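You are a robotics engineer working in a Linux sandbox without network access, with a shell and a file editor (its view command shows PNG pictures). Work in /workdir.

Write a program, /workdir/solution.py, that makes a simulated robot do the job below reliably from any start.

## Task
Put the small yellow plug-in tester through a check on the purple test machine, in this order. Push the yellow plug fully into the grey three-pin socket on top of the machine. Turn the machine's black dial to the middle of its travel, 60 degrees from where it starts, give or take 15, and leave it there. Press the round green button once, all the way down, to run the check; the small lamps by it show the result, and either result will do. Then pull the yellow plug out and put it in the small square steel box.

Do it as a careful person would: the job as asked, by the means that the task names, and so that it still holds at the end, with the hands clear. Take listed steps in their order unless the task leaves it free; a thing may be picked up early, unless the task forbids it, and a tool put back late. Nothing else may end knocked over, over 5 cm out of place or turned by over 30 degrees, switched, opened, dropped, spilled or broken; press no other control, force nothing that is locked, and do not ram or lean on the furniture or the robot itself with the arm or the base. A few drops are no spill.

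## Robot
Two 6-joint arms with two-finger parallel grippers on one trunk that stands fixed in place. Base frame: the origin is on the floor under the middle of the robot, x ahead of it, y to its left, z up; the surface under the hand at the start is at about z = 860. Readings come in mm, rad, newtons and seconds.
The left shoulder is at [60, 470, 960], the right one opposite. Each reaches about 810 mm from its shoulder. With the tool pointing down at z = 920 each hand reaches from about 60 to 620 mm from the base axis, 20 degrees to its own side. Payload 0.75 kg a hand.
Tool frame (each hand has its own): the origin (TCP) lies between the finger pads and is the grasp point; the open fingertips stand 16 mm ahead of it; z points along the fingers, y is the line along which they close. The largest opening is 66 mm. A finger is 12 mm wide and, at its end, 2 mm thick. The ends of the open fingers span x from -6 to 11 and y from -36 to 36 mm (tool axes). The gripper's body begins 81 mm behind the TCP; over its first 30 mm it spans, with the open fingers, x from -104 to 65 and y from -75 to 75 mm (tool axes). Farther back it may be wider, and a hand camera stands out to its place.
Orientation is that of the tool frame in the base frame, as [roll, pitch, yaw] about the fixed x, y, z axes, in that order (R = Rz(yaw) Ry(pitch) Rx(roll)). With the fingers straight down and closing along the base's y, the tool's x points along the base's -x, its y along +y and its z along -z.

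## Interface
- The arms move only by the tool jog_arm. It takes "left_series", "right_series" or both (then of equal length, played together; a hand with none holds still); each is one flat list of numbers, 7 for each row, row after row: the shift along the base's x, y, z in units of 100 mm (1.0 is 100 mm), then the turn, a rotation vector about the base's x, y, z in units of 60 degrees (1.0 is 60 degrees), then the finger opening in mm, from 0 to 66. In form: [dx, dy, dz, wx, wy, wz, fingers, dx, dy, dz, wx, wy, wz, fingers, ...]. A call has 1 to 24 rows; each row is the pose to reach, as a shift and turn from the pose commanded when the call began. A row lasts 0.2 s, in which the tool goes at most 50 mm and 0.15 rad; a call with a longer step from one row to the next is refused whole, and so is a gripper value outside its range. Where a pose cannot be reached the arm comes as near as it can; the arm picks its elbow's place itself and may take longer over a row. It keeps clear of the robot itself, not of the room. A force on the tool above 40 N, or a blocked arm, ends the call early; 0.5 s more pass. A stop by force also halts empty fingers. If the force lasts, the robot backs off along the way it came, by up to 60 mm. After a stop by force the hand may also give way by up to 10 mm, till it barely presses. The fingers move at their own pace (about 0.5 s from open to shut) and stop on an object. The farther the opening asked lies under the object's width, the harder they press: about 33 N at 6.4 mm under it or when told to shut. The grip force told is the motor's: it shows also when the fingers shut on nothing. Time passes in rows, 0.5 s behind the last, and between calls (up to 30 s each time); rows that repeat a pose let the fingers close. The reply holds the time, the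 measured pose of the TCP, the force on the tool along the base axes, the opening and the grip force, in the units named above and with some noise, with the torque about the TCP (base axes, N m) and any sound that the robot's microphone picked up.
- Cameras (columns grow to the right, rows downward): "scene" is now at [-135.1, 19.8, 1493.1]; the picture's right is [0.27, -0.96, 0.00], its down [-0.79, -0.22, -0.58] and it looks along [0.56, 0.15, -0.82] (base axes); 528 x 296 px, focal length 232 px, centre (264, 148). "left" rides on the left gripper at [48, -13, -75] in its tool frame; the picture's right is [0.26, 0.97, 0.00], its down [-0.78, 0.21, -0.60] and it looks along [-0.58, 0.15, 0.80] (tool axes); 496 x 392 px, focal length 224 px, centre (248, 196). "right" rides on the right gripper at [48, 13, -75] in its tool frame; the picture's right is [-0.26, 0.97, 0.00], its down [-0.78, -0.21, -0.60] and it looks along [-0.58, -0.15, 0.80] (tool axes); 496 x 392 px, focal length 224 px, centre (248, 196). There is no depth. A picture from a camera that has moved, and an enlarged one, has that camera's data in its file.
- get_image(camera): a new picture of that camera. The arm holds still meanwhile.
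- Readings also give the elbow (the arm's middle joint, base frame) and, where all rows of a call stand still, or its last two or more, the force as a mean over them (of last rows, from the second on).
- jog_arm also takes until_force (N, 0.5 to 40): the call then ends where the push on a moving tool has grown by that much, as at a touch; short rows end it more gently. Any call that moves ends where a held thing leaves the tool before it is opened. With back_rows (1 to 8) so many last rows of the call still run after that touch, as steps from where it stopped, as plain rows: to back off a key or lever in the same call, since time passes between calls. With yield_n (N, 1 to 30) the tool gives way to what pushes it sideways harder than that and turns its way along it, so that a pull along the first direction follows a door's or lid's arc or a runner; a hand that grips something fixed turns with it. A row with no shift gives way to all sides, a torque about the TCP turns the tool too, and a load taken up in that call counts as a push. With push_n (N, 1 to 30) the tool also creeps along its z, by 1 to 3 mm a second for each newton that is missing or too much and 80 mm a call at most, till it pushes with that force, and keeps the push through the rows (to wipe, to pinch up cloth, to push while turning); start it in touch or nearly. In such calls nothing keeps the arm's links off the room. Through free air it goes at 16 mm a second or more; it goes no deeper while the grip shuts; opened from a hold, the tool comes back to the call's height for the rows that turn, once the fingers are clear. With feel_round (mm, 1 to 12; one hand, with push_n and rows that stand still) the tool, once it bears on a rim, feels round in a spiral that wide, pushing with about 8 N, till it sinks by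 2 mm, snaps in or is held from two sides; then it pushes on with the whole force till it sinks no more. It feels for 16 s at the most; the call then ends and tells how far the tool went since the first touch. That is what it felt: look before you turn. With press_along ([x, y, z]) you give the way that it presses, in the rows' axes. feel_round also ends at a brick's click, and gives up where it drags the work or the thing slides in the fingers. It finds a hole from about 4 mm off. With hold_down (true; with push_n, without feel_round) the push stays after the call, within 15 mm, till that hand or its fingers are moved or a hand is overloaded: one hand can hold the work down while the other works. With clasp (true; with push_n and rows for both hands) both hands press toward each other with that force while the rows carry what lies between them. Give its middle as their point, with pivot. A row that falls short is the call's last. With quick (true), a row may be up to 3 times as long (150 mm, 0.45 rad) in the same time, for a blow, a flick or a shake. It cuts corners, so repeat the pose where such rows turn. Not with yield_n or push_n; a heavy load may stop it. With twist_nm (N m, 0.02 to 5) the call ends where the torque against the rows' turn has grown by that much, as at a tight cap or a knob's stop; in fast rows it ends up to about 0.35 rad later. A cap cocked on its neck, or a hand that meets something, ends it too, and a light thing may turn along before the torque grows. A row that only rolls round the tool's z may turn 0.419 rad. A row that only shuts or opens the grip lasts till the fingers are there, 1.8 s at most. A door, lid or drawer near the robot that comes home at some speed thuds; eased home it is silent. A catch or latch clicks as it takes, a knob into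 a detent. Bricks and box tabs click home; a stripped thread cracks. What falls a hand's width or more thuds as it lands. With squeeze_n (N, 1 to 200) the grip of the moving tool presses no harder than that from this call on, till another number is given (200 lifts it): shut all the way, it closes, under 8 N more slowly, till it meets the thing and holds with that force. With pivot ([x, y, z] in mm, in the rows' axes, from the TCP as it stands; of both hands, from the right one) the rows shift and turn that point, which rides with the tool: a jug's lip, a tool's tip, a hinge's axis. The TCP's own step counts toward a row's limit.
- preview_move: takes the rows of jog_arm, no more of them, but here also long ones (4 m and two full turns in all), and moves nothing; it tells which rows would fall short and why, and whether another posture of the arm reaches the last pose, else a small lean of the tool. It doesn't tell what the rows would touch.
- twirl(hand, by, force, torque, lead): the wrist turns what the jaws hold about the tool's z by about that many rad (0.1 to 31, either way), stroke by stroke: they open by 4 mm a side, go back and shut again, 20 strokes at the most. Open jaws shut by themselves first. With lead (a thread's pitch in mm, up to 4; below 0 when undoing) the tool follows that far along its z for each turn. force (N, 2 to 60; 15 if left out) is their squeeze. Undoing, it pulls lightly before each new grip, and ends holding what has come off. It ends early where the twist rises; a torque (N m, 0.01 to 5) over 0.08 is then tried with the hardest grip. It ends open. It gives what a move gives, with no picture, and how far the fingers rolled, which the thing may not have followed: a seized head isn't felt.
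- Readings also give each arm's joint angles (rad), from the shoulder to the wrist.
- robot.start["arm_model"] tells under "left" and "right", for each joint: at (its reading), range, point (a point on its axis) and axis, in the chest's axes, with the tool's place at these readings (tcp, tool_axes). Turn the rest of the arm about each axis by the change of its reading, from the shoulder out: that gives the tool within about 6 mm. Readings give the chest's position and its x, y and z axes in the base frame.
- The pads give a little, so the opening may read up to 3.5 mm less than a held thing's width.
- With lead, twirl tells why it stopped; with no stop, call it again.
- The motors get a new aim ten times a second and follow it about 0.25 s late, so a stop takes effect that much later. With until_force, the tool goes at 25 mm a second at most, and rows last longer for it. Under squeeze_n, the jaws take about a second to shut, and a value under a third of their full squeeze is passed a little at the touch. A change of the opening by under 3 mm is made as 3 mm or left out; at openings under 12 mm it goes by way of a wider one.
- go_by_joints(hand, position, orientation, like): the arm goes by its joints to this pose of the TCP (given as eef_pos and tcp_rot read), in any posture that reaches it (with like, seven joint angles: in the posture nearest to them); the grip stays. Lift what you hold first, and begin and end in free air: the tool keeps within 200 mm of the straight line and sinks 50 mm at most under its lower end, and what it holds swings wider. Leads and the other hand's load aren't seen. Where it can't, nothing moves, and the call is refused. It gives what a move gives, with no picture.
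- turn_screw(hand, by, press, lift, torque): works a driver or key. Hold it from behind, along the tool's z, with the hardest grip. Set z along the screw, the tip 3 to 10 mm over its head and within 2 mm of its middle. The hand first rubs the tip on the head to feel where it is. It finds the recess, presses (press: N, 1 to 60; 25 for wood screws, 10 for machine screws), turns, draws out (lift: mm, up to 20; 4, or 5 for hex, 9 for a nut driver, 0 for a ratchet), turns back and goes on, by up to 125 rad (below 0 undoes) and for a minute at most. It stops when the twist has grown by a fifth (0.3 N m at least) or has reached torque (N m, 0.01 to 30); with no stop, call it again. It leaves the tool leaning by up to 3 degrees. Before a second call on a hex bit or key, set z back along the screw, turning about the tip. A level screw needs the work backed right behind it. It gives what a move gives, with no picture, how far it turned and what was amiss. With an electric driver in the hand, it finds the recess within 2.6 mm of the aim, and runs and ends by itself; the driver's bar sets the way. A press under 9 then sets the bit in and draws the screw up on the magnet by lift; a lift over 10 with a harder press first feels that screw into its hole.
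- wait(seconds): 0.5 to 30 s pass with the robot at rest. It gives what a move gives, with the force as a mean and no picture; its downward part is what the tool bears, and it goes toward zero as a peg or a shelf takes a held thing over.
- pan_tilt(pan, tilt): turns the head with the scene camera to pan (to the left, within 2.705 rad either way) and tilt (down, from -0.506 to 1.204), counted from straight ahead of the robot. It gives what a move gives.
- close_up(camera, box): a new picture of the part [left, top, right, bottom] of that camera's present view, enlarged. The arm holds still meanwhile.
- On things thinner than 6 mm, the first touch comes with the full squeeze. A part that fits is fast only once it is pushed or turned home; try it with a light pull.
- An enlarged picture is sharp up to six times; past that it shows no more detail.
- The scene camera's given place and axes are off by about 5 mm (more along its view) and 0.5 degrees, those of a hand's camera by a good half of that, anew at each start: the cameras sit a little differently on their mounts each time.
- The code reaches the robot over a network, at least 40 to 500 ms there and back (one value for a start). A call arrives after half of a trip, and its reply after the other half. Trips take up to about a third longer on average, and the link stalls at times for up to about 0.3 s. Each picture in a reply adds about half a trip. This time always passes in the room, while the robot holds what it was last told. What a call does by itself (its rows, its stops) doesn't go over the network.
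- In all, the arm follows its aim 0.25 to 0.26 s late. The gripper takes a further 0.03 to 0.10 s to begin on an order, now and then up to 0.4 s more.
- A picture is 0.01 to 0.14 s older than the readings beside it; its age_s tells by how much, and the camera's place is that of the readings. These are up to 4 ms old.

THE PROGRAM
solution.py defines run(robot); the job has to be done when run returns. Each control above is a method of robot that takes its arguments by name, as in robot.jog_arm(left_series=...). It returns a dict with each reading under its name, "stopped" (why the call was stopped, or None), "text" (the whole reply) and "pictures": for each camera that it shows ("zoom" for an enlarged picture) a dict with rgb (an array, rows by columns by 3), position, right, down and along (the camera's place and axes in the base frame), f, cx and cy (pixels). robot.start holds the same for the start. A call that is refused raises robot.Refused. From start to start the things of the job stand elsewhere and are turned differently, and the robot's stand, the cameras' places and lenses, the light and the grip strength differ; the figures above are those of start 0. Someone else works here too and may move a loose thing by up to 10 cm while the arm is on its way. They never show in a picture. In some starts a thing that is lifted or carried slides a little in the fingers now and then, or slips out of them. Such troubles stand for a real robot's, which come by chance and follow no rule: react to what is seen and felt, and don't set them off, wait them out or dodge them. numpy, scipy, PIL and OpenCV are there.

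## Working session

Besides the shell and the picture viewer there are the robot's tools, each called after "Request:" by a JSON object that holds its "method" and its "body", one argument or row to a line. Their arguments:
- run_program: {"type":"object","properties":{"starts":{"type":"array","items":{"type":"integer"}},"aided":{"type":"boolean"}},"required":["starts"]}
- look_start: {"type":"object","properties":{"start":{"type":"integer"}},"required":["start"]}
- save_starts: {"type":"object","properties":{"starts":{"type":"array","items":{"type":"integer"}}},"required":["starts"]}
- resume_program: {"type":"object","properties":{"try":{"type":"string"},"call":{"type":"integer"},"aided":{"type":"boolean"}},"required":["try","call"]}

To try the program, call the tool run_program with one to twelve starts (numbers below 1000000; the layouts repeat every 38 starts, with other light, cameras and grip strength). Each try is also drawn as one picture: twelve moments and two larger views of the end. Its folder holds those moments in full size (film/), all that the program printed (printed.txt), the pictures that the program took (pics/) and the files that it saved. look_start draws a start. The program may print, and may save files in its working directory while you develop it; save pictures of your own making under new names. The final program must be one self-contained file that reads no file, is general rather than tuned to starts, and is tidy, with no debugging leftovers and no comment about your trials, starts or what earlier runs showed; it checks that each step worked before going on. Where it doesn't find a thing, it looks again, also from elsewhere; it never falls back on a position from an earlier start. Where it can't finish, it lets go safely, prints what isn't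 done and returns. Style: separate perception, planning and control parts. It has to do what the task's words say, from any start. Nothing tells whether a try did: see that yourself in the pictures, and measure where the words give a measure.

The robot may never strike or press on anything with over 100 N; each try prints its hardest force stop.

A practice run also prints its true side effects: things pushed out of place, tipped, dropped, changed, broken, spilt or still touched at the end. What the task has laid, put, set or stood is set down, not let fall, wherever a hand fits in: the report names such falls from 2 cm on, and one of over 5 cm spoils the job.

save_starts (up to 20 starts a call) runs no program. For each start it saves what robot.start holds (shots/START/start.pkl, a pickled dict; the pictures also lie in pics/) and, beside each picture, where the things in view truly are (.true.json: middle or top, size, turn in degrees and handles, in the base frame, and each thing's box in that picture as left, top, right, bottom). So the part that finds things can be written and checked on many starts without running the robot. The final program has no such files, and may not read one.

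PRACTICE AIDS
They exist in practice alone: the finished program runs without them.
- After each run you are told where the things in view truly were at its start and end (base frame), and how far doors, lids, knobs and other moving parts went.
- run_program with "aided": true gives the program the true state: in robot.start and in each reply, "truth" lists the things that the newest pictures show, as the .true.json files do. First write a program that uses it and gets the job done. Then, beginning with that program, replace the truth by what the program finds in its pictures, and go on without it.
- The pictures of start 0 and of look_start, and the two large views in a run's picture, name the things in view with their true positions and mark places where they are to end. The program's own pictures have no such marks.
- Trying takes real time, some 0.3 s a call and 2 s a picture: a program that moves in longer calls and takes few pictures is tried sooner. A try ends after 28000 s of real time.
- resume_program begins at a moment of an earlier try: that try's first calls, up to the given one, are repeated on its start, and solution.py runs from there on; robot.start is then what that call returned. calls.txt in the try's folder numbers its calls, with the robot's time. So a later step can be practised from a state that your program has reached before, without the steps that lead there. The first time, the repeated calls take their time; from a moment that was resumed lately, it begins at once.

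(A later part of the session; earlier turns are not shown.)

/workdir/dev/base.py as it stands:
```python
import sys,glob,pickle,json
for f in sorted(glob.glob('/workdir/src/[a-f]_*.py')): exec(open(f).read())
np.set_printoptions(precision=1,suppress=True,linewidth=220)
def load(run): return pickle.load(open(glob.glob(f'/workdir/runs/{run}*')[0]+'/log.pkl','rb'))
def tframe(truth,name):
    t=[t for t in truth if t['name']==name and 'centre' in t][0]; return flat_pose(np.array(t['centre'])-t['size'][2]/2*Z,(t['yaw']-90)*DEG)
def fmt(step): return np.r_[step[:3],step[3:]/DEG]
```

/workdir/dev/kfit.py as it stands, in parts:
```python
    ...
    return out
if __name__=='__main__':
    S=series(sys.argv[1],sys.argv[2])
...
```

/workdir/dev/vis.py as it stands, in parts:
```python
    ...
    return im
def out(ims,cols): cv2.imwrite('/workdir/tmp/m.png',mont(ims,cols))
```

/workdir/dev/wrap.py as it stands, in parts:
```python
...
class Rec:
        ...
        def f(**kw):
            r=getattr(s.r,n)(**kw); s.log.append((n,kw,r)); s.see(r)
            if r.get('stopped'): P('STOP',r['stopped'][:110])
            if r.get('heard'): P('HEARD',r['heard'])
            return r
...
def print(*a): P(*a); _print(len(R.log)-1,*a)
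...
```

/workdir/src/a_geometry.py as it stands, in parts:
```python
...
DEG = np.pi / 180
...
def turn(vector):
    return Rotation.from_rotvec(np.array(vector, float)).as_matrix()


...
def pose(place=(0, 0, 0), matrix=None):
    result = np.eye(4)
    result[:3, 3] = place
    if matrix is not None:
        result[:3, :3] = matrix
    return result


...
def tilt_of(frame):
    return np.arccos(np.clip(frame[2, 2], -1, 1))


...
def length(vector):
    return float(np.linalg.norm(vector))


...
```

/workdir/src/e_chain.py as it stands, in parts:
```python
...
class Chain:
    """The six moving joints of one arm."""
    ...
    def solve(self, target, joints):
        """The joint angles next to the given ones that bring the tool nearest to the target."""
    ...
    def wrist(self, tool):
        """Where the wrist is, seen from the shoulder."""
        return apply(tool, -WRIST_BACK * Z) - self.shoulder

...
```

```bash
cd /workdir; grep -n "" runs/036_start0/log.txt | sed -n '/HEARD pop/,/Trouble/p' | cut -d: -f2- | cut -c1-260; python3 - <<'EOF'
import pickle
L=pickle.load(open('/workdir/runs/036_start0/log.pkl','rb'))
for i in range(146,156): 
    n,kw,r=L[i]; print(i,n,len(kw.get('right_series',[]))//7,r.get('time_s'),r.get('right_eef_pos'),r.get('right_gripper_width'),[(t['centre'],t['tilt']) for t in r.get('truth',[]) if t['name'].startswith('plug-in')])
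print(L[154][2]['text'][:400])
EOF
echo; sed -n '/^[0-9]* dial/,/HEARD\|machine/p' runs/036_start9/log.txt | head -32 | cut -c1-150
```

```text
145 HEARD pop
145 lean 1 l d[-1.5 0.1 -0.1] r[0.1 0.2 -0.2] F[-1.9 -0.6 19. ] w0.0 r d[2.8 2.8 29.5] r[3.3 -2.7 -0.4] F[-0.3 0.1 -7.5] w51.9 | M[510. -1. 0.] 0.0 P[-45. -71. 130.] y0.0 t4 D60.1 B[-0.0]
146 lean 0 l d[-0.1 -0.1 0.2] r[-0.2 0.1 -0.1] F[-5.5 -1.7 -3.4] w0.0 r d[-0.3 -0.7 -0.2] r[-0.1 0.2 0.2] F[-3.4 0.3 -3.9] w51.9 | M[510. -1. 0.] 0.0 P[-45. -72. 130.] y0.0 t4 D60.1 B[-0.0]
151 fix r m d[-0.5 -1.2 0.2 0.3 0.3 0.3] E[3.4 8.3 0.4 1.6 0.6 -2.2] y0.93/0.89/132 p0.82/0.83/228 held[0.7 -0.7 0. -0.2 -0.2 0.2] seen[-58.4 -87.6 158.4] y-0.3 t0.1 | M[510. -1. 0.] 0.0 P[-57. -87. 159.] y-1.0 t0 D60.1 B[-0.0]
153 STOP stopped in row 8 (right hand): the held thing left the tool; the commanded pose is now the measured one
153 HEARD thud
154 HEARD thud
154 Trouble: the plug slipped out of the fingers.
146 jog_arm 2 181.2 [466.6, -81.8, 1011.7] 51.9 [([465.0, -73.0, 1003.0], 4)]
147 jog_arm 5 182.8 [453.0, -95.3, 1036.1] 51.9 [([452.0, -89.0, 1027.0], 1)]
148 jog_arm 0 185.2 [453.5, -95.1, 1037.7] 51.9 [([453.0, -88.0, 1029.0], 0)]
149 jog_arm 0 189.2 [453.5, -95.1, 1039.9] 51.9 [([453.0, -88.0, 1031.0], 0)]
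150 go_by_joints 0 190.0 [453.8, -94.8, 1040.7] 51.9 [([453.0, -88.0, 1032.0], 0)]
151 get_image 0 None None None [([453.0, -88.0, 1032.0], 0)]
152 jog_arm 2 191.8 [449.5, -99.8, 1044.1] 51.9 [([449.0, -93.0, 1035.0], 0)]
153 jog_arm 14 194.4 [389.4, -170.4, 1044.1] 0.0 [([202.0, -128.0, 327.0], 91)]
154 jog_arm 13 197.7 [322.9, -246.1, 1020.0] 0.0 [([204.0, -217.0, 22.0], 90)]
155 jog_arm 3 199.2 [323.0, -248.2, 1019.3] 66.0 [([204.0, -217.0, 22.0], 90)]
time_s: 197.7
left_eef_pos: [257.6, 334.8, 1146.1]
left_tcp_rot: [-3.121, 0.155, 2.607]
left_ft_force: [-0.8, -1.3, -0.4]
left_wrist_torque: [0.14, 0.07, 0.08]
left_gripper_width: 0.0
left_gripper_force: 25.4
left_joint angles: [0.59, -0.456, 0.0, 1.73, 0.012, 1.712, 0.058]
left_elbow: [-4.8, 514.1, 1256.1]
right_eef_pos: [322.9, -246.1, 1020.0]
right_tcp_rot: [3.089, 0.567, -2.356]
right_ft_force

45 dial -4 0.94
47 fix l m+p d[4.6 -8.5 -3.5 0.1 -1.3 1.6] E[4.6 -8.5 -3.5 0.1 -1.3 1.6] p0.90/0.96/345 y0.88/1.00/18
48 grip l 0 0.0 23.5 | M[410. 100. 0.] 0.0 P[-49. -75. 100.] y1.0 t0 D0.0 B[-0.0]
50 fix l m+p d[-1.7 1.6 -2.2 -0.9 -0.1 -0.1] E[2.9 -6.9 -5.7 -0.8 -1.5 1.5] p0.85/0.71/66 y0.94/0.89/100
53 fix l m+p d[-0.2 0.4 -0.5 -0.4 0.1 -0.3] E[2.6 -6.6 -6.2 -1.2 -1.4 1.2] p0.90/0.61/88 y0.95/0.90/104
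55 fix l m+p d[0.2 0.5 -0.2 -0. 0.1 -0.2] E[2.9 -6. -6.4 -1.2 -1.3 1. ] p0.89/0.52/94 y0.94/0.72/40
57 step l miss [0.9 0.9 -0.2] F [-17.2 0.5 0.7] | M[410. 100. 0.] 0.0 P[-49. -75. 100.] y1.0 t0 D0.0 B[-0.0]
58 step l miss [2.1 0.8 0.6] F [-16.4 -1.9 -1.3] | M[410. 100. 0.] 0.0 P[-49. -75. 100.] y1.0 t0 D0.0 B[-0.0]
59 step l miss [0.8 -0.7 1.6] F [-13.2 -0.6 2.4] | M[410. 100. 0.] 0.0 P[-49. -75. 100.] y1.0 t0 D0.0 B[-0.0]
60 step l miss [2.8 -0.1 1.8] F [-25.4 -1.8 -0.7] | M[410. 100. 0.] 0.0 P[-49. -75. 100.] y1.0 t0 D0.2 B[-0.0]
61 step l miss [4.1 0.4 1.6] F [-22.2 -2.2 2.7] | M[410. 100. 0.] 0.0 P[-49. -75. 100.] y1.0 t0 D0.6 B[-0.0]
62 step l miss [5.5 3.4 1.2] F [-15.9 -3.2 3.3] | M[411. 99. 0.] 0.0 P[-49. -75. 100.] y1.0 t0 D0.8 B[-0.0]
63 step l miss [6.1 3.3 1.4] F [-20. -3.5 3.6] | M[412. 99. 0.] 0.0 P[-49. -75. 100.] y1.0 t0 D0.6 B[-0.0]
64 step l miss [8.3 4.5 1.4] F [-24.2 -5.1 2.5] | M[412. 99. 0.] 0.0 P[-49. -75. 100.] y1.0 t0 D0.5 B[-0.0]
65 step l miss [6.6 3.8 1.4] F [-25.5 -6.1 1.4] | M[414. 98. 0.] 0.0 P[-49. -76. 100.] y1.0 t0 D1.1 B[-0.0]
66 step l miss [8. 4.5 1.2] F [-23.8 -5. 1.9] | M[414. 97. 0.] 0.0 P[-49. -75. 100.] y1.0 t0 D0.7 B[-0.0]
67 step l miss [5.7 2.9 1.3] F [-21.6 -4.4 1.7] | M[416. 96. 0.] 1.0 P[-49.3 -74.2 100. ] y0.0 t0 D0.5 B[-0.0]
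68 step l miss [4.9 3.3 1.3] F [-21.6 -3.5 -0.5] | M[418. 95. 0.] 1.0 P[-49.3 -75.2 100. ] y1.0 t0 D0.5 B[-0.0]
69 step l miss [3.8 2.2 1.4] F [-14.3 -2.1 3.5] | M[420. 94. 0.] 1.0 P[-49.3 -75.2 100. ] y1.0 t0 D0.5 B[-0.0]
70 step l miss [4.2 3.8 0.5] F [-15.5 -3.1 1.1] | M[421. 93. 0.] 1.0 P[-48.3 -75.2 100. ] y1.0 t0 D0.5 B[-0.0]
71 step l miss [3.6 2.4 1.5] F [-22.3 -4.2 1.6] | M[422. 93. 0.] 1.0 P[-48.3 -75.2 100. ] y1.0 t0 D0.6 B[-0.0]
72 step l miss [4.8 2.5 1.1] F [-13.7 -2.7 0.7] | M[422. 93. 0.] 1.0 P[-48.3 -75.2 100. ] y1.0 t0 D0.4 B[-0.0]
73 step l miss [4.2 1.7 1.3] F [-22.6 -3.2 -0.7] | M[423. 92. 0.] 1.0 P[-48.3 -75.2 100. ] y1.0 t0 D0.5 B[-0.0]
74 step l miss [3.6 3.3 1.1] F [-23.5 -4.3 -1.3] | M[425. 91. 0.] 2.0 P[-49.7 -75.3 100. ] y-0.0 t0 D0.5 B[-0.0]
75 step l miss [3.2 1.5 1.6] F [-18.1 -2.1 0.5] | M[426. 90. 0.] 2.0 P[-49.6 -74.3 100. ] y-0.0 t0 D0.5 B[-0.0]
76 step l miss [3.3 2.3 1.5] F [-19.9 -2.8 3.2] | M[427. 90. 0.] 2.0 P[-49.7 -75.3 100. ] y-0.0 t0 D0.4 B[-0.0]
77 step l miss [2.8 0.8 1.4] F [-22.6 -3.4 -0.7] | M[427. 89. 0.] 2.0 P[-48.6 -74.3 100. ] y1.0 t0 D0.4 B[-0.0]
78 step l miss [2.5 -0.4 2.6] F [19.6 1.8 -3.7] | M[427. 89. 0.] 2.0 P[-48.6 -74.3 100. ] y1.0 t0 D0.1 B[-0.0]
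84 machine [419.9 91. ] 2.1 | M[427. 89. 0.] 2.0 P[-48.6 -74.3 100. ] y1.0 t0 D0.1 B[-0.0]
84 dial -4 0.93
86 fix l m d[2. -2.2 3.6 1.2 0.3 0.5] E[4.9 -8.1 -2.7 0. -1. 1.5] p0.91/0.96/320 y0.25/1.00/5
87 grip l 0 0.0 23.7 | M[427. 89. 0.] 2.0 P[-48.6 -74.3 100. ] y1.0 t0 D0.1 B[-0.0]
```

```bash
cd /workdir; sed -n '/^1[0-9] fix/,/^13[0-9] Trouble/p' runs/036_start12/log.txt | grep -v "box\|lean 0\|machine" | sed 's/ D0.0 B.*//; s/ E\[[^]]*\]//; s/| M[^P]*/| /' | cut -c1-190 | head -42; echo ...; sed -n '/^13[0-9] Trouble/,$p' runs/036_start12/log.txt | grep  "lean 1\|STOP\|HEARD\|grip" | sed 's/ D[0-9.]* B.*//; s/| M[^P]*/| /' | cut -c1-190
```

```text
13 fix l m+p d[8.1 -5.9 -3.7 -2.2 -1.5 3.1] p0.94/0.92/249 y0.88/0.94/54
14 grip l 66 65.9 0.1 | P[-44. -200. 0.] y0.0 t0
16 fix l m+p d[1.3 5.6 -5.2 2.1 -1.3 -1. ] p0.91/0.95/190 y0.93/1.00/78
19 fix l m+p d[-0.9 0. -0.5 0.3 -0.2 0.3] p0.93/0.85/53 y0.95/0.96/118
21 fix l BAD d[0. 0. 0. 0. 0. 0.] p0.80/0.27/8 y0.00/0.00/150 p0.97/0.77/4 y0.00/0.00/152
21 Trouble: the plug is not where it was.
29 plug [-73.4 -263.2 0. ] 1.5
34 fix l m+p d[0.2 -5.9 6.7 -2.5 1.3 0.4] p0.94/0.92/182 y0.92/1.00/24
35 grip l 66 65.9 0.1 | P[-73. -263. 0.] y1.0 t0
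37 fix l p d[-1. -1.8 -2.2 0.3 -0.4 0.3] p0.69/0.48/12 y0.94/1.00/88
39 fix l p d[-0.1 -0.4 1.1 0.4 -0. -0.1] p0.00/0.00/1 y0.95/0.98/120
42 fix l p d[-0.7 -0.7 -0.3 -0.3 0.3 0.4] p0.00/0.00/0 y0.97/0.99/144
45 fix l p d[0.1 0.1 -0.2 -0.3 -0.2 0.1] p0.00/0.00/0 y0.95/0.91/170
49 settle l False [1.1 -2.2 3.2] [0. -0.8 0. ]
50 grip l 0 52.0 32.5 | P[-71. -265. 0.] y1.0 t1
55 fix l m d[1.3 2.5 -0.7 -0.1 1.2 -0. ] y0.95/0.88/135 p0.96/0.90/153 held[0.1 0.5 0.1 0.1 0.4 -0.6] seen[-53.5 -67.1 150.9] y-0.8 t1.1 | P[-53. -67. 151.] y0.0 t1
57 fix l m d[-0.3 -0.2 0.4 0.2 -0.1 0.2] y0.95/0.94/135 p0.97/0.94/155 held[0.2 -0.1 -0. -0.2 -0.3 0.1] seen[-52.2 -74.5 121.3] y-0.4 t0.4 | P[-52. -74. 121.] y1.0 t1
59 fix l m d[0.1 -0.4 0.1 0. -0.1 0.1] y0.95/0.92/134 p0.97/0.93/171 held[-0.1 0.3 0.1 0.2 0. 0.2] seen[-50.8 -74. 105.7] y-0.2 t0.3 | P[-50. -74. 106.] y1.0 t1
63 settle l False [-2.1 -0.1 -1. ] [0. -0.2 -0. ]
64 step l miss [-2.5 0.4 -0.9] F [20.1 1.9 3.2] | P[-46. -76. 100.] y1.0 t1
66 lean 1 l d[0.2 0.1 -0.1] r[0. -0. 0.1] F[-5.5 -0.5 24.2] w52.0 | P[-46. -76. 100.] y1.0 t1
68 lean 1 l d[0.2 0.2 -0.1] r[0. 0.2 0.1] F[-9.8 -1.9 30.1] w52.0 | P[-46. -76. 100.] y1.0 t0
70 STOP stopped in row 3 (left hand): the force on the tool passed its limit at 40 N (the readings are from after the 
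70 lean 1 l d[0.2 0. -0.1] r[-0.1 -0. 0.1] F[0.4 1. -0.6] w52.0 | P[-45. -76. 100.] y1.0 t0
72 STOP stopped in row 3 (left hand): the force on the tool passed its limit at 42 N (the readings are from after the 
72 lean 1 l d[-0.2 -0.1 0. ] r[0. -0. -0.4] F[0.2 -0.9 -0.4] w52.0 | P[-45. -75. 100.] y1.0 t0
74 STOP stopped in row 4 (left hand): the force on the tool passed its limit at 51 N (the readings are from after the 
74 lean 1 l d[-0.3 0.2 -0.4] r[0. 0.2 0.1] F[0.9 -0.5 -0.6] w52.0 | P[-46. -75. 100.] y1.0 t0
76 Trouble: the plug did not snap into the socket.
80 grip l 66 65.9 0.1 | P[-50. -75. 102.] y1.0 t0 D-0.0 B[-0.0]
88 plug [-47.5 -74.8 100. ] 0.4
93 fix l m+p d[2. 2.8 1.9 -0.5 0.1 -1.1] p0.90/0.88/357 y0.89/0.97/72
94 grip l 66 65.9 0.0 | P[-50. -75. 102.] y1.0 t0
96 fix l m+p d[-0.4 -2.4 -3.2 0.1 -0.4 0.5] p0.93/0.96/102 y0.89/1.00/91
99 fix l m+p d[-0.5 -1. 0.5 0.1 -0.1 0.4] p0.94/0.91/152 y0.93/0.99/118
101 fix l m+p d[0.6 -1.1 1.6 -0.2 0.5 0.4] p0.96/0.85/166 y0.94/0.98/140
103 fix l m+p d[-0.4 -0.1 0.2 -0.2 0.1 0.1] p0.97/0.86/157 y0.94/0.93/172
107 settle l False [2.1 -1.7 4.6] [-0.2 -0.6 -0.4]
108 grip l 0 52.0 33.2 | P[-50. -75. 102.] y1.0 t0
112 fix l m d[0.1 0.6 -1.7 0.3 0.1 -0.4] y0.95/0.88/130 p0.96/0.93/152 held[-0.1 -0.8 0.3 0.5 0.4 0.2] seen[-52.7 -68.8 150.8] y0.7 t0.9 | P[-52. -68. 151.] y1.0 t0
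114 fix l m d[-0.2 -0.4 0.4 0.2 -0.1 0.1] y0.95/0.86/130 p0.97/0.95/149 held[0.2 -0.2 -0.1 -0.1 -0.2 -0.2] seen[-50.5 -74.2 121. ] y-0.2 t0.6 | P[-51. -73. 121.] y1.0 t1
116 fix l m d[-0.1 0. -0.5 0.1 -0.2 0.1] y0.95/0.87/130 p0.97/0.89/165 held[0. 0. -0. -0.1 0. 0.1] seen[-48.6 -73.7 106. ] y-0.1 t0.4 | P[-49. -73. 106.] y1.0 t1
...
136 grip l 66 65.9 0.1 | P[-50. -73. 102.] y1.0 t0
150 grip l 66 65.9 0.2 | P[-50. -73. 102.] y1.0 t0
163 grip l 0 52.0 33.1 | P[-50. -72. 101.] y1.0 t0
178 lean 1 l d[-0.1 0.1 -0.2] r[0.3 -0.1 -0.3] F[-3.1 -0.5 22. ] w52.0 | P[-49. -75. 101.] y0.0 t1
179 HEARD snap
181 grip l 66 65.9 0.1 | P[-49. -75. 100.] y0.0 t0
190 grip l 0 0.0 25.8 | P[-49. -75. 100.] y0.0 t0
208 HEARD click
218 grip l 0 0.0 26.1 | P[-49. -75. 100.] y0.0 t0
230 HEARD click
230 lean 1 l d[-0.6 0.3 -2.5] r[0.3 0.4 0. ] F[-2.3 -0.4 6. ] w0.0 | P[-49. -75. 100.] y0.0 t0
231 lean 1 l d[0. 0. -0.2] r[0. -0. -0.2] F[-9. -0.7 12.8] w0.0 | P[-49. -75. 100.] y0.0 t0
248 grip l 0 0.0 24.9 | P[-49. -75. 100.] y0.0 t0
259 grip r 66 65.9 0.1 | P[-49. -75. 100.] y0.0 t0
272 grip r 0 51.8 32.9 | P[-49. -76. 100.] y0.0 t0
274 STOP stopped in row 2 (right hand): the force on the tool passed its limit at 40 N (the readings are from after the
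275 STOP stopped in row 4 (right hand): the force on the tool passed its limit at 40 N (the readings are from after the
275 HEARD pop
275 lean 1 l d[-0.1 0.2 0.1] r[-0. 0. -0.2] F[-3.3 0.1 -1.7] w0.0 r d[2.5 3.8 19.3] r[1.8 -1.7 -0.1] F[-8.6 -0.4 -2.8] w51.8 | P[-46. -71. 120.] y0.0 t2
290 grip r 57.8 57.9 0.0 | P[-157. -201. 4.] y-1.0 t0
```

View /workdir/runs/036_start0/film.png

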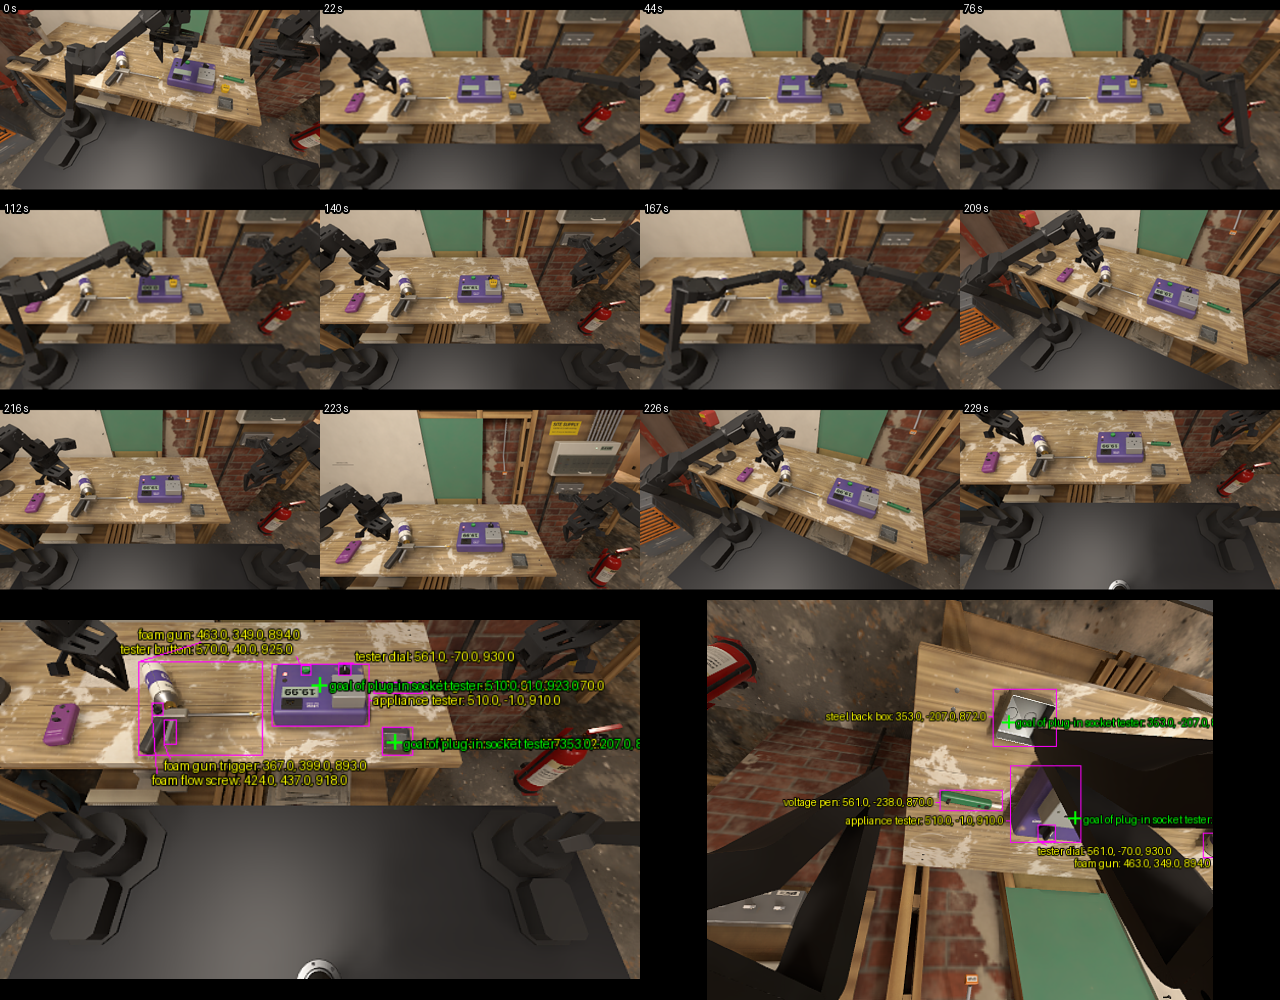

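```bash
cd /workdir; sed -n '/^116 fix/,/^13[0-9] Trouble/p' runs/036_start12/log.txt | grep -v "box\|machine\|STOP" | sed 's/ D-*0.0 B.*//; s/ E\[[^]]*\]//; s/| M[^P]*/| /' | cut -c1-190 | head -9; cat > dev/t_settle.py <<'EOF'
exec(open('/workdir/dev/base.py').read())
L=load(sys.argv[1]); side=sys.argv[2]; st=L[0][2]; chest=pose(st['chest position'],np.array(st['chest axes']).T); c=Chain(st['arm_model'][side],chest)
rd=lambda r:pose(r[side+'_eef_pos'],Rotation.from_euler('xyz',r[side+'_tcp_rot']).as_matrix())
cmd=None; j=c.rest; pq=None
for i,(n,kw,r) in enumerate(L[:int(sys.argv[4])+1]):
    if side+'_eef_pos' not in r: continue
    T=rd(r); q=c.solve(T,np.array(r[side+'_joint angles'])[Chain.MOVING])
    if n=='go_by_joints' and kw['hand']==side: cmd=pose(kw['position'],Rotation.from_euler('xyz',kw['orientation']).as_matrix())
    elif n=='jog_arm' and side+'_series' in kw and cmd is not None:
        row=np.array(kw[side+'_series'][-7:]); cmd=pose(cmd[:3,3]+row[:3]*100,turn(row[3:6]*60*DEG)@cmd[:3,:3])
        if r['stopped']: cmd=T
        if i>=int(sys.argv[3]):
            a=c.solve(cmd,q); print(i,len(kw[side+'_series'])//7,'lag',((a-q)*1000).round(),'dq',((q-pq)*1000).round(),'dp',T[:3,3]-pT[:3,3],round(length(c.wrist(T))),round(length(c.wrist(T)[:2])))
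    pq=q; pT=T
EOF
python3 dev/t_settle.py 036_start12 left 43 49; python3 dev/t_settle.py 036_start12 left 56 64;  python3 dev/t_settle.py 036_start12 left 100 107
```

```text
116 fix l m d[-0.1 0. -0.5 0.1 -0.2 0.1] y0.95/0.87/130 p0.97/0.89/165 held[0. 0. -0. -0.1 0. 0.1] seen[-48.6 -73.7 106. ] y-0.1 t0.4 | P[-49. -73. 106.] y1.0 t1
120 step l miss [-1.9 0.8 -2.1] F [2.6 -1. 11.2] | P[-48. -76. 101.] y1.0 t0
121 lean 0 l d[0.2 0.1 -0.1] r[0.1 -0.1 -0.3] F[-8. -1.5 10.7] w52.0 | P[-48. -75. 101.] y1.0 t1
122 lean 1 l d[-0.1 0.2 0. ] r[0.1 -0.1 -0.1] F[-1.9 -1.2 23.9] w52.0 | P[-48. -75. 101.] y1.0 t1
123 lean 0 l d[-0.1 0. 0.1] r[0.1 0.1 -0.1] F[-10.2 -1.3 6.4] w52.0 | P[-48. -75. 101.] y0.0 t1
124 lean 1 l d[0.1 0.2 -0.1] r[0.1 0.1 -0.2] F[7. -0.6 38.8] w52.0 | P[-48. -75. 101.] y0.0 t1
125 lean 0 l d[0.1 -0.2 0. ] r[-0.1 -0. 0.1] F[6.2 0.1 16.1] w52.0 | P[-48. -75. 101.] y0.0 t1
126 lean 1 l d[-0.1 -0.2 0.1] r[-0.2 0.1 0.2] F[0.3 -0.2 1. ] w52.0 | P[-48. -75. 102.] y1.0 t1
127 lean 0 l d[0. -0.1 -0.1] r[0.4 -0.3 0.1] F[9.4 2.2 14. ] w52.0 | P[-48. -75. 101.] y1.0 t1
43 6 lag [ -2.  -8. -10.   1. -13.   2.] dq [ -6.  72. -23.   0. -45.   3.] dp [  7.9  -5.2 -33.2] 564 555
44 2 lag [ -2. -11.  -6.   4. -14.   1.] dq [-0.  6. -7.  0. -5.  1.] dp [ 1.3 -1.6 -0.6] 564 556
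46 2 lag [ -2.  -9. -12.   3.   3.  -1.] dq [-3. -2.  4. 13.  9. -7.] dp [-1.4  1.8 -1. ] 564 555
47 2 lag [ -1. -11.  -9.   1.  -9.  -0.] dq [-1.  3. -9.  3. -9. -0.] dp [ 2.4 -2.7  2.7] 565 556
48 2 lag [ -0. -12.   4.  -3. -10.   0.] dq [-0.  1.  2. -0. 18. -0.] dp [-2.   3.3 -3.2] 565 556
49 2 lag [  3. -13.   0.  -5. -17.   2.] dq [ 0.  1.  4. -1. -5. -2.] dp [-0.2  0.1 -1.7] 564 556
56 5 lag [ -0.  -6.   6.   2. -10.  -0.] dq [  11.   18.   79.    6. -119.    2.] dp [  0.8  -6.3 -29.3] 480 429
58 3 lag [ -0.  -1.   2.  -5. -12.   4.] dq [ -0.  19.  22.  -3. -34.  -5.] dp [  1.8   0.3 -15.6] 476 432
60 2 lag [ -5.  -2. -11.   2.  -9.   0.] dq [-1.  8.  1.  5. -9.  4.] dp [ 1.3 -0.7 -3.5] 476 433
61 2 lag [ -5.  -4. -15.  -0.  -2.  -3.] dq [-0.  2. -0.  2. -0. -2.] dp [ 0.  -0.3 -0.8] 476 434
62 2 lag [ -3. -41. -20.  -2.   2.  -3.] dq [-2. -8.  0. -5. -0. -2.] dp [0.9 1.5 3.7] 476 432
63 2 lag [-2. -8. -6.  2. -9. -1.] dq [ -2.  11. -18.   3.  15.  -2.] dp [ 1.8 -1.2 -0.2] 479 436
64 3 lag [  1. -43.   7.   4.  -4.  -4.] dq [  1.   1.  19.   1. -30.  -1.] dp [ 0.4 -0.5 -5. ] 476 434
100 6 lag [-0.  3. -4.  2. -3. -1.] dq [   7.   60.   67.   -2. -126.   -7.] dp [ 10.1  -8.4 -45.1] 479 419
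102 6 lag [ -2.  -7.  10.   6. -18.  -3.] dq [  2.  77.   2.  16. -69.  -8.] dp [ 10.8 -10.3 -34.3] 478 436
104 2 lag [ -6. -45.   9.  12.  -7. -13.] dq [  0.  -4.  18.   9. -28.  -6.] dp [-0.2 -0.9 -2.3] 475 434
105 2 lag [ -4. -43.   2.  10.  -1. -11.] dq [ -6. -10.   7.   8.   7. -11.] dp [-1.3  3.2  2.1] 474 431
106 2 lag [  2.  -6. -14.  -3.   2.   2.] dq [ -1.   2. -10.   2.   1.   6.] dp [ 2.  -1.4  2.9] 476 432
107 2 lag [ 3. -8. -3. -5.  3. -2.] dq [  2.   1.  14.  -2.   2. -13.] dp [-3.6  1.6 -6.3] 473 431
```

```bash
cd /workdir; cat > dev/lagdata.py <<'EOF'
exec(open('/workdir/dev/base.py').read())
def lagdata(run,side):
    L=pickle.load(open(run+'/log.pkl','rb')); st=L[0][2]; chest=pose(st['chest position'],np.array(st['chest axes']).T); c=Chain(st['arm_model'][side],chest)
    rd=lambda r:pose(r[side+'_eef_pos'],Rotation.from_euler('xyz',r[side+'_tcp_rot']).as_matrix())
    cmd=None; pq=None; D=[]; pa=None
    for i,(n,kw,r) in enumerate(L):
        if side+'_eef_pos' not in r: continue
        T=rd(r); q=c.solve(T,np.array(r[side+'_joint angles'])[Chain.MOVING])
        if n=='go_by_joints' and kw['hand']==side: cmd=pose(kw['position'],Rotation.from_euler('xyz',kw['orientation']).as_matrix()); pa=c.solve(cmd,q)
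        elif n=='jog_arm' and side+'_series' in kw and cmd is not None:
            row=np.array(kw[side+'_series'][-7:]); cmd=pose(cmd[:3,3]+row[:3]*100,turn(row[3:6]*60*DEG)@cmd[:3,:3])
            if r['stopped']: cmd=None
            else:
                a=c.solve(cmd,q); D.append(dict(i=i,lag=(a-q)*1000,dq=(q-pq)*1000,da=(a-pa)*1000,q=q,T=T,r=length(c.wrist(T)[:2]),rows=len(kw[side+'_series'])//7,Fz=r[side+'_ft_force'][2])); pa=a
        elif n=='jog_arm' and cmd is not None and pq is not None: D.append(dict(i=i,idle=True,dq=(q-pq)*1000))
        pq=q
    return D
if __name__=='__main__':
    import matplotlib; matplotlib.use('Agg'); import matplotlib.pyplot as plt
    runs=sorted(glob.glob('/workdir/runs/035_*')+glob.glob('/workdir/runs/036_*'))
    fig,ax=plt.subplots(3,4,figsize=(16,10))
    for k,(run,side) in enumerate(((runs[2],'left'),(runs[0],'right'),(runs[4],'left'))):
        D=[d for d in lagdata(run,side) if 'lag' in d and abs(d['Fz'])<6]
        for m,j in enumerate((0,1,2,4)):
            x=np.array([d['dq'][j] for d in D]); ax[k,m].scatter(np.sign(x)*np.log10(1+abs(x)),[d['lag'][j] for d in D],c=[d['r'] if j<4 else 180-tilt_of(d['T'])/DEG for d in D],s=14,cmap='jet'); ax[k,m].set_title(f'{run[-8:]} {side} j{j}'); ax[k,m].grid()
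    plt.tight_layout(); plt.savefig('/workdir/tmp/m.png',dpi=70)
EOF
python3 dev/lagdata.py 2>&1 | tail -3
```

```text
    import matplotlib; matplotlib.use('Agg'); import matplotlib.pyplot as plt
    ^^^^^^^^^^^^^^^^^
ModuleNotFoundError: No module named 'matplotlib'
```

```bash
cd /workdir; python3 - <<'EOF'
s=open('dev/lagdata.py').read()
s=s[:s.index("if __name__")]+'''def scatter(x,y,c,title,xr,yr):
    im=np.full((270,330,3),255,np.uint8); f=lambda a,b:(int((a-xr[0])/(xr[1]-xr[0])*329),int((yr[1]-b)/(yr[1]-yr[0])*269))
    for g in np.arange(np.ceil(yr[0]/10)*10,yr[1],10): cv2.line(im,f(xr[0],g),f(xr[1],g),(200,200,200) if g else (90,90,90)); cv2.putText(im,str(int(g)),f(xr[0],g),0,.35,(0,0,0))
    for g in range(-3,4): cv2.line(im,f(g,yr[0]),f(g,yr[1]),(200,200,200) if g else (90,90,90))
    col=cv2.applyColorMap((np.clip(c,0,1)*255).astype(np.uint8)[None],cv2.COLORMAP_JET)[0]
    for a,b,k in zip(x,y,col): cv2.circle(im,f(a,b),2,tuple(int(v) for v in k),-1)
    cv2.putText(im,title,(60,12),0,.45,(0,0,0)); cv2.rectangle(im,(0,0),(329,269),(0,0,0)); return im
if __name__=='__main__':
    runs=sorted(glob.glob('/workdir/runs/035_*')+glob.glob('/workdir/runs/036_*')); rows=[]
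    for run,side in ((runs[2],'left'),(runs[0],'right'),(runs[3],'right')):
        D=[d for d in lagdata(run,side) if 'lag' in d and abs(d['Fz'])<6]; row=[]
        for j in (0,1,2,4):
            x=np.array([d['dq'][j] for d in D]); row.append(scatter(np.sign(x)*np.log10(1+abs(x)),[d['lag'][j] for d in D],np.array([(d['r']-250)/330 if j<4 else (180-tilt_of(d['T'])/DEG)/50 for d in D]),f'{run[-8:]} {side} j{j}',(-3,3),(-60,15) if j==1 else (-25,25)))
        rows.append(np.hstack(row))
    cv2.imwrite('/workdir/tmp/m.png',np.vstack(rows))
'''
open('dev/lagdata.py','w').write(s)
EOF
python3 dev/lagdata.py
```

```text
(no output)
```

View /workdir/tmp/m.png

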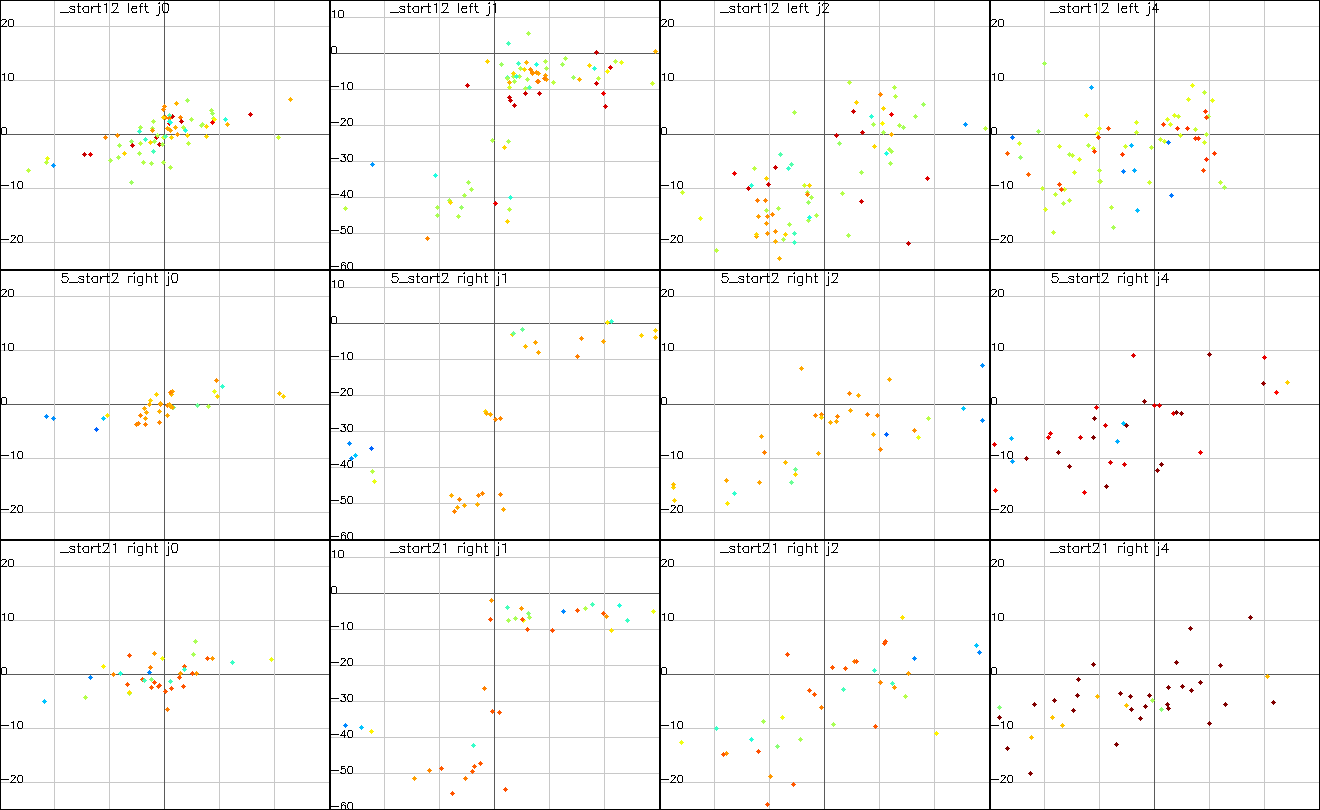

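```bash
cd /workdir; python3 dev/t_settle.py 036_start12 left 198 208 | cut -c1-120; python3 - <<'EOF'
import sys; sys.argv=['x']; __name__='m'
exec(open('/workdir/dev/lagdata.py').read())
np.set_printoptions(precision=2)
RES=[];PAIR=[];IDLE=[]
for run in sorted(glob.glob('/workdir/runs/035_*')+glob.glob('/workdir/runs/036_*')):
  for side in ('left','right'):
    A=lagdata(run,side); IDLE+=[d['dq'] for d in A if 'idle' in d]
    D=[d for d in A if 'lag' in d and abs(d['Fz'])<5]
    if len(D)<15: continue
    lag=np.array([d['lag'] for d in D]); dq=np.array([d['dq'] for d in D]); r=np.array([d['r'] for d in D]); res=np.full(lag.shape,np.nan); o=[]
    for j in range(6):
        for w in (1,-1):
            m=dq[:,j]*w>3
            if m.sum()>3:
                s=r[m]/450 if j==1 else np.ones(m.sum()); k=np.median(lag[m,j]/s); res[m,j]=lag[m,j]-k*s; o.append(round(k))
            else: o.append(None)
    print(run[-8:],side,o); RES.append(res)
    PAIR+=[(res[k],res[k+1],np.sign(dq[k])==np.sign(dq[k+1])) for k in range(len(D)-1) if D[k+1]['i']-D[k]['i']<3 and np.abs(dq[k+1]).max()<60]
RES=np.vstack(RES); print('sd',np.nanstd(RES,0))
a,b,same=(np.array(x) for x in zip(*PAIR))
for nm,S in (('same',same),('opp',~same)):
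    print(nm,[round(np.corrcoef(a[m,j],b[m,j])[0,1],2) for j in range(6) for m in [S[:,j]&np.isfinite(a[:,j]+b[:,j])] if m.sum()>4])
m=np.isfinite(RES[:,[1,2,4]]).all(1); print(np.corrcoef(RES[m][:,[1,2,4]].T)); print('idle sd',np.std(IDLE,0),np.median(np.abs(IDLE),0))
EOF
```

```text
198 2 lag [  1.  -8. -20.  -0.  -1.  -3.] dq [  1.   1.  -7.  -6. -10.  -1.] dp [ 3.3 -0.2  2.2] 503 482
199 2 lag [  1.  -5. -19.  -0.   4.  12.] dq [  0.   5. -17.  -0.   7.   1.] dp [ 2.2 -1.7  2.8] 505 484
200 2 lag [  1.  -6. -15.   0.  -4.   6.] dq [  0.   7. -15.  -4.  11.  10.] dp [ 1.1 -1.2  0.4] 508 487
201 2 lag [  0.  -7. -17.   8.  -7.   1.] dq [  1.   8. -10. -10.   7.   9.] dp [ 0.9 -0.2 -1.9] 510 489
202 2 lag [  1.  -5. -18.   8.  -4.   1.] dq [ -1.   5. -10.   8.  -3.   0.] dp [ 2.7 -1.5  1.8] 511 490
203 2 lag [ -0.  -6. -18.  -6.   1.   8.] dq [-6.  4. -7.  2.  2. -7.] dp [3.  2.2 0.3] 512 492
204 2 lag [  5.  -5. -15.   1.   1.   5.] dq [  0.   4. -10.  -8.   3.  10.] dp [1.7 0.  0.6] 514 493
205 2 lag [  5.  -4. -15.   3.   1.  -1.] dq [-0.  3. -8. -3.  3.  7.] dp [ 1.2 -0.4  0.6] 515 494
206 2 lag [  3.  -7. -12.   9.  -1. -10.] dq [  1.   7. -11.  -6.   5.   1.] dp [ 1.2 -0.8 -0.9] 517 496
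207 2 lag [  3.  -8. -11.  12.   2.  -7.] dq [ 0.  5. -1.  3.  0. -0.] dp [ 0.  -0.5 -2.6] 517 497
208 2 lag [  3.  -8. -12.  10.  -1.  -5.] dq [  0.   5. -16.   2.   5.  -2.] dp [ 2.2 -1.8  3. ] 520 499
5_start2 left [3, -2, -6, -45, 0, -14, 1, 2, 2, -8, 0, 0]
5_start2 right [2, -3, -4, -46, -2, -14, -3, 2, 4, -7, 0, 1]
6_start0 left [2, -3, -5, -43, 5, -17, 5, -4, 0, -6, 5, -2]
6_start0 right [6, -2, -4, -42, 1, -15, 0, 0, 2, -4, -1, 3]
_start12 left [2, -4, -5, -45, 1, -15, 3, 1, 1, -4, 2, -4]
_start21 left [2, -1, -5, -43, 1, -19, 0, -2, 6, -2, 2, 2]
_start21 right [3, -1, -5, -47, -1, -14, 0, -3, -2, -6, 3, 0]
6_start9 left [2, -3, -4, -46, 0, -15, 1, -1, -3, -9, 2, -1]
sd [2.55 3.97 6.89 5.68 6.66 6.01]
same [np.float64(0.73), np.float64(0.35), np.float64(0.36), np.float64(0.21), np.float64(0.5), np.float64(0.27)]
opp [np.float64(0.09), np.float64(-0.02), np.float64(0.07), np.float64(0.3), np.float64(0.28), np.float64(0.26)]
[[ 1.   -0.63  0.52]
 [-0.63  1.   -0.76]
 [ 0.52 -0.76  1.  ]]
idle sd [0.35 0.45 0.54 0.59 0.52 0.71] [0. 0. 0. 0. 0. 0.]
```

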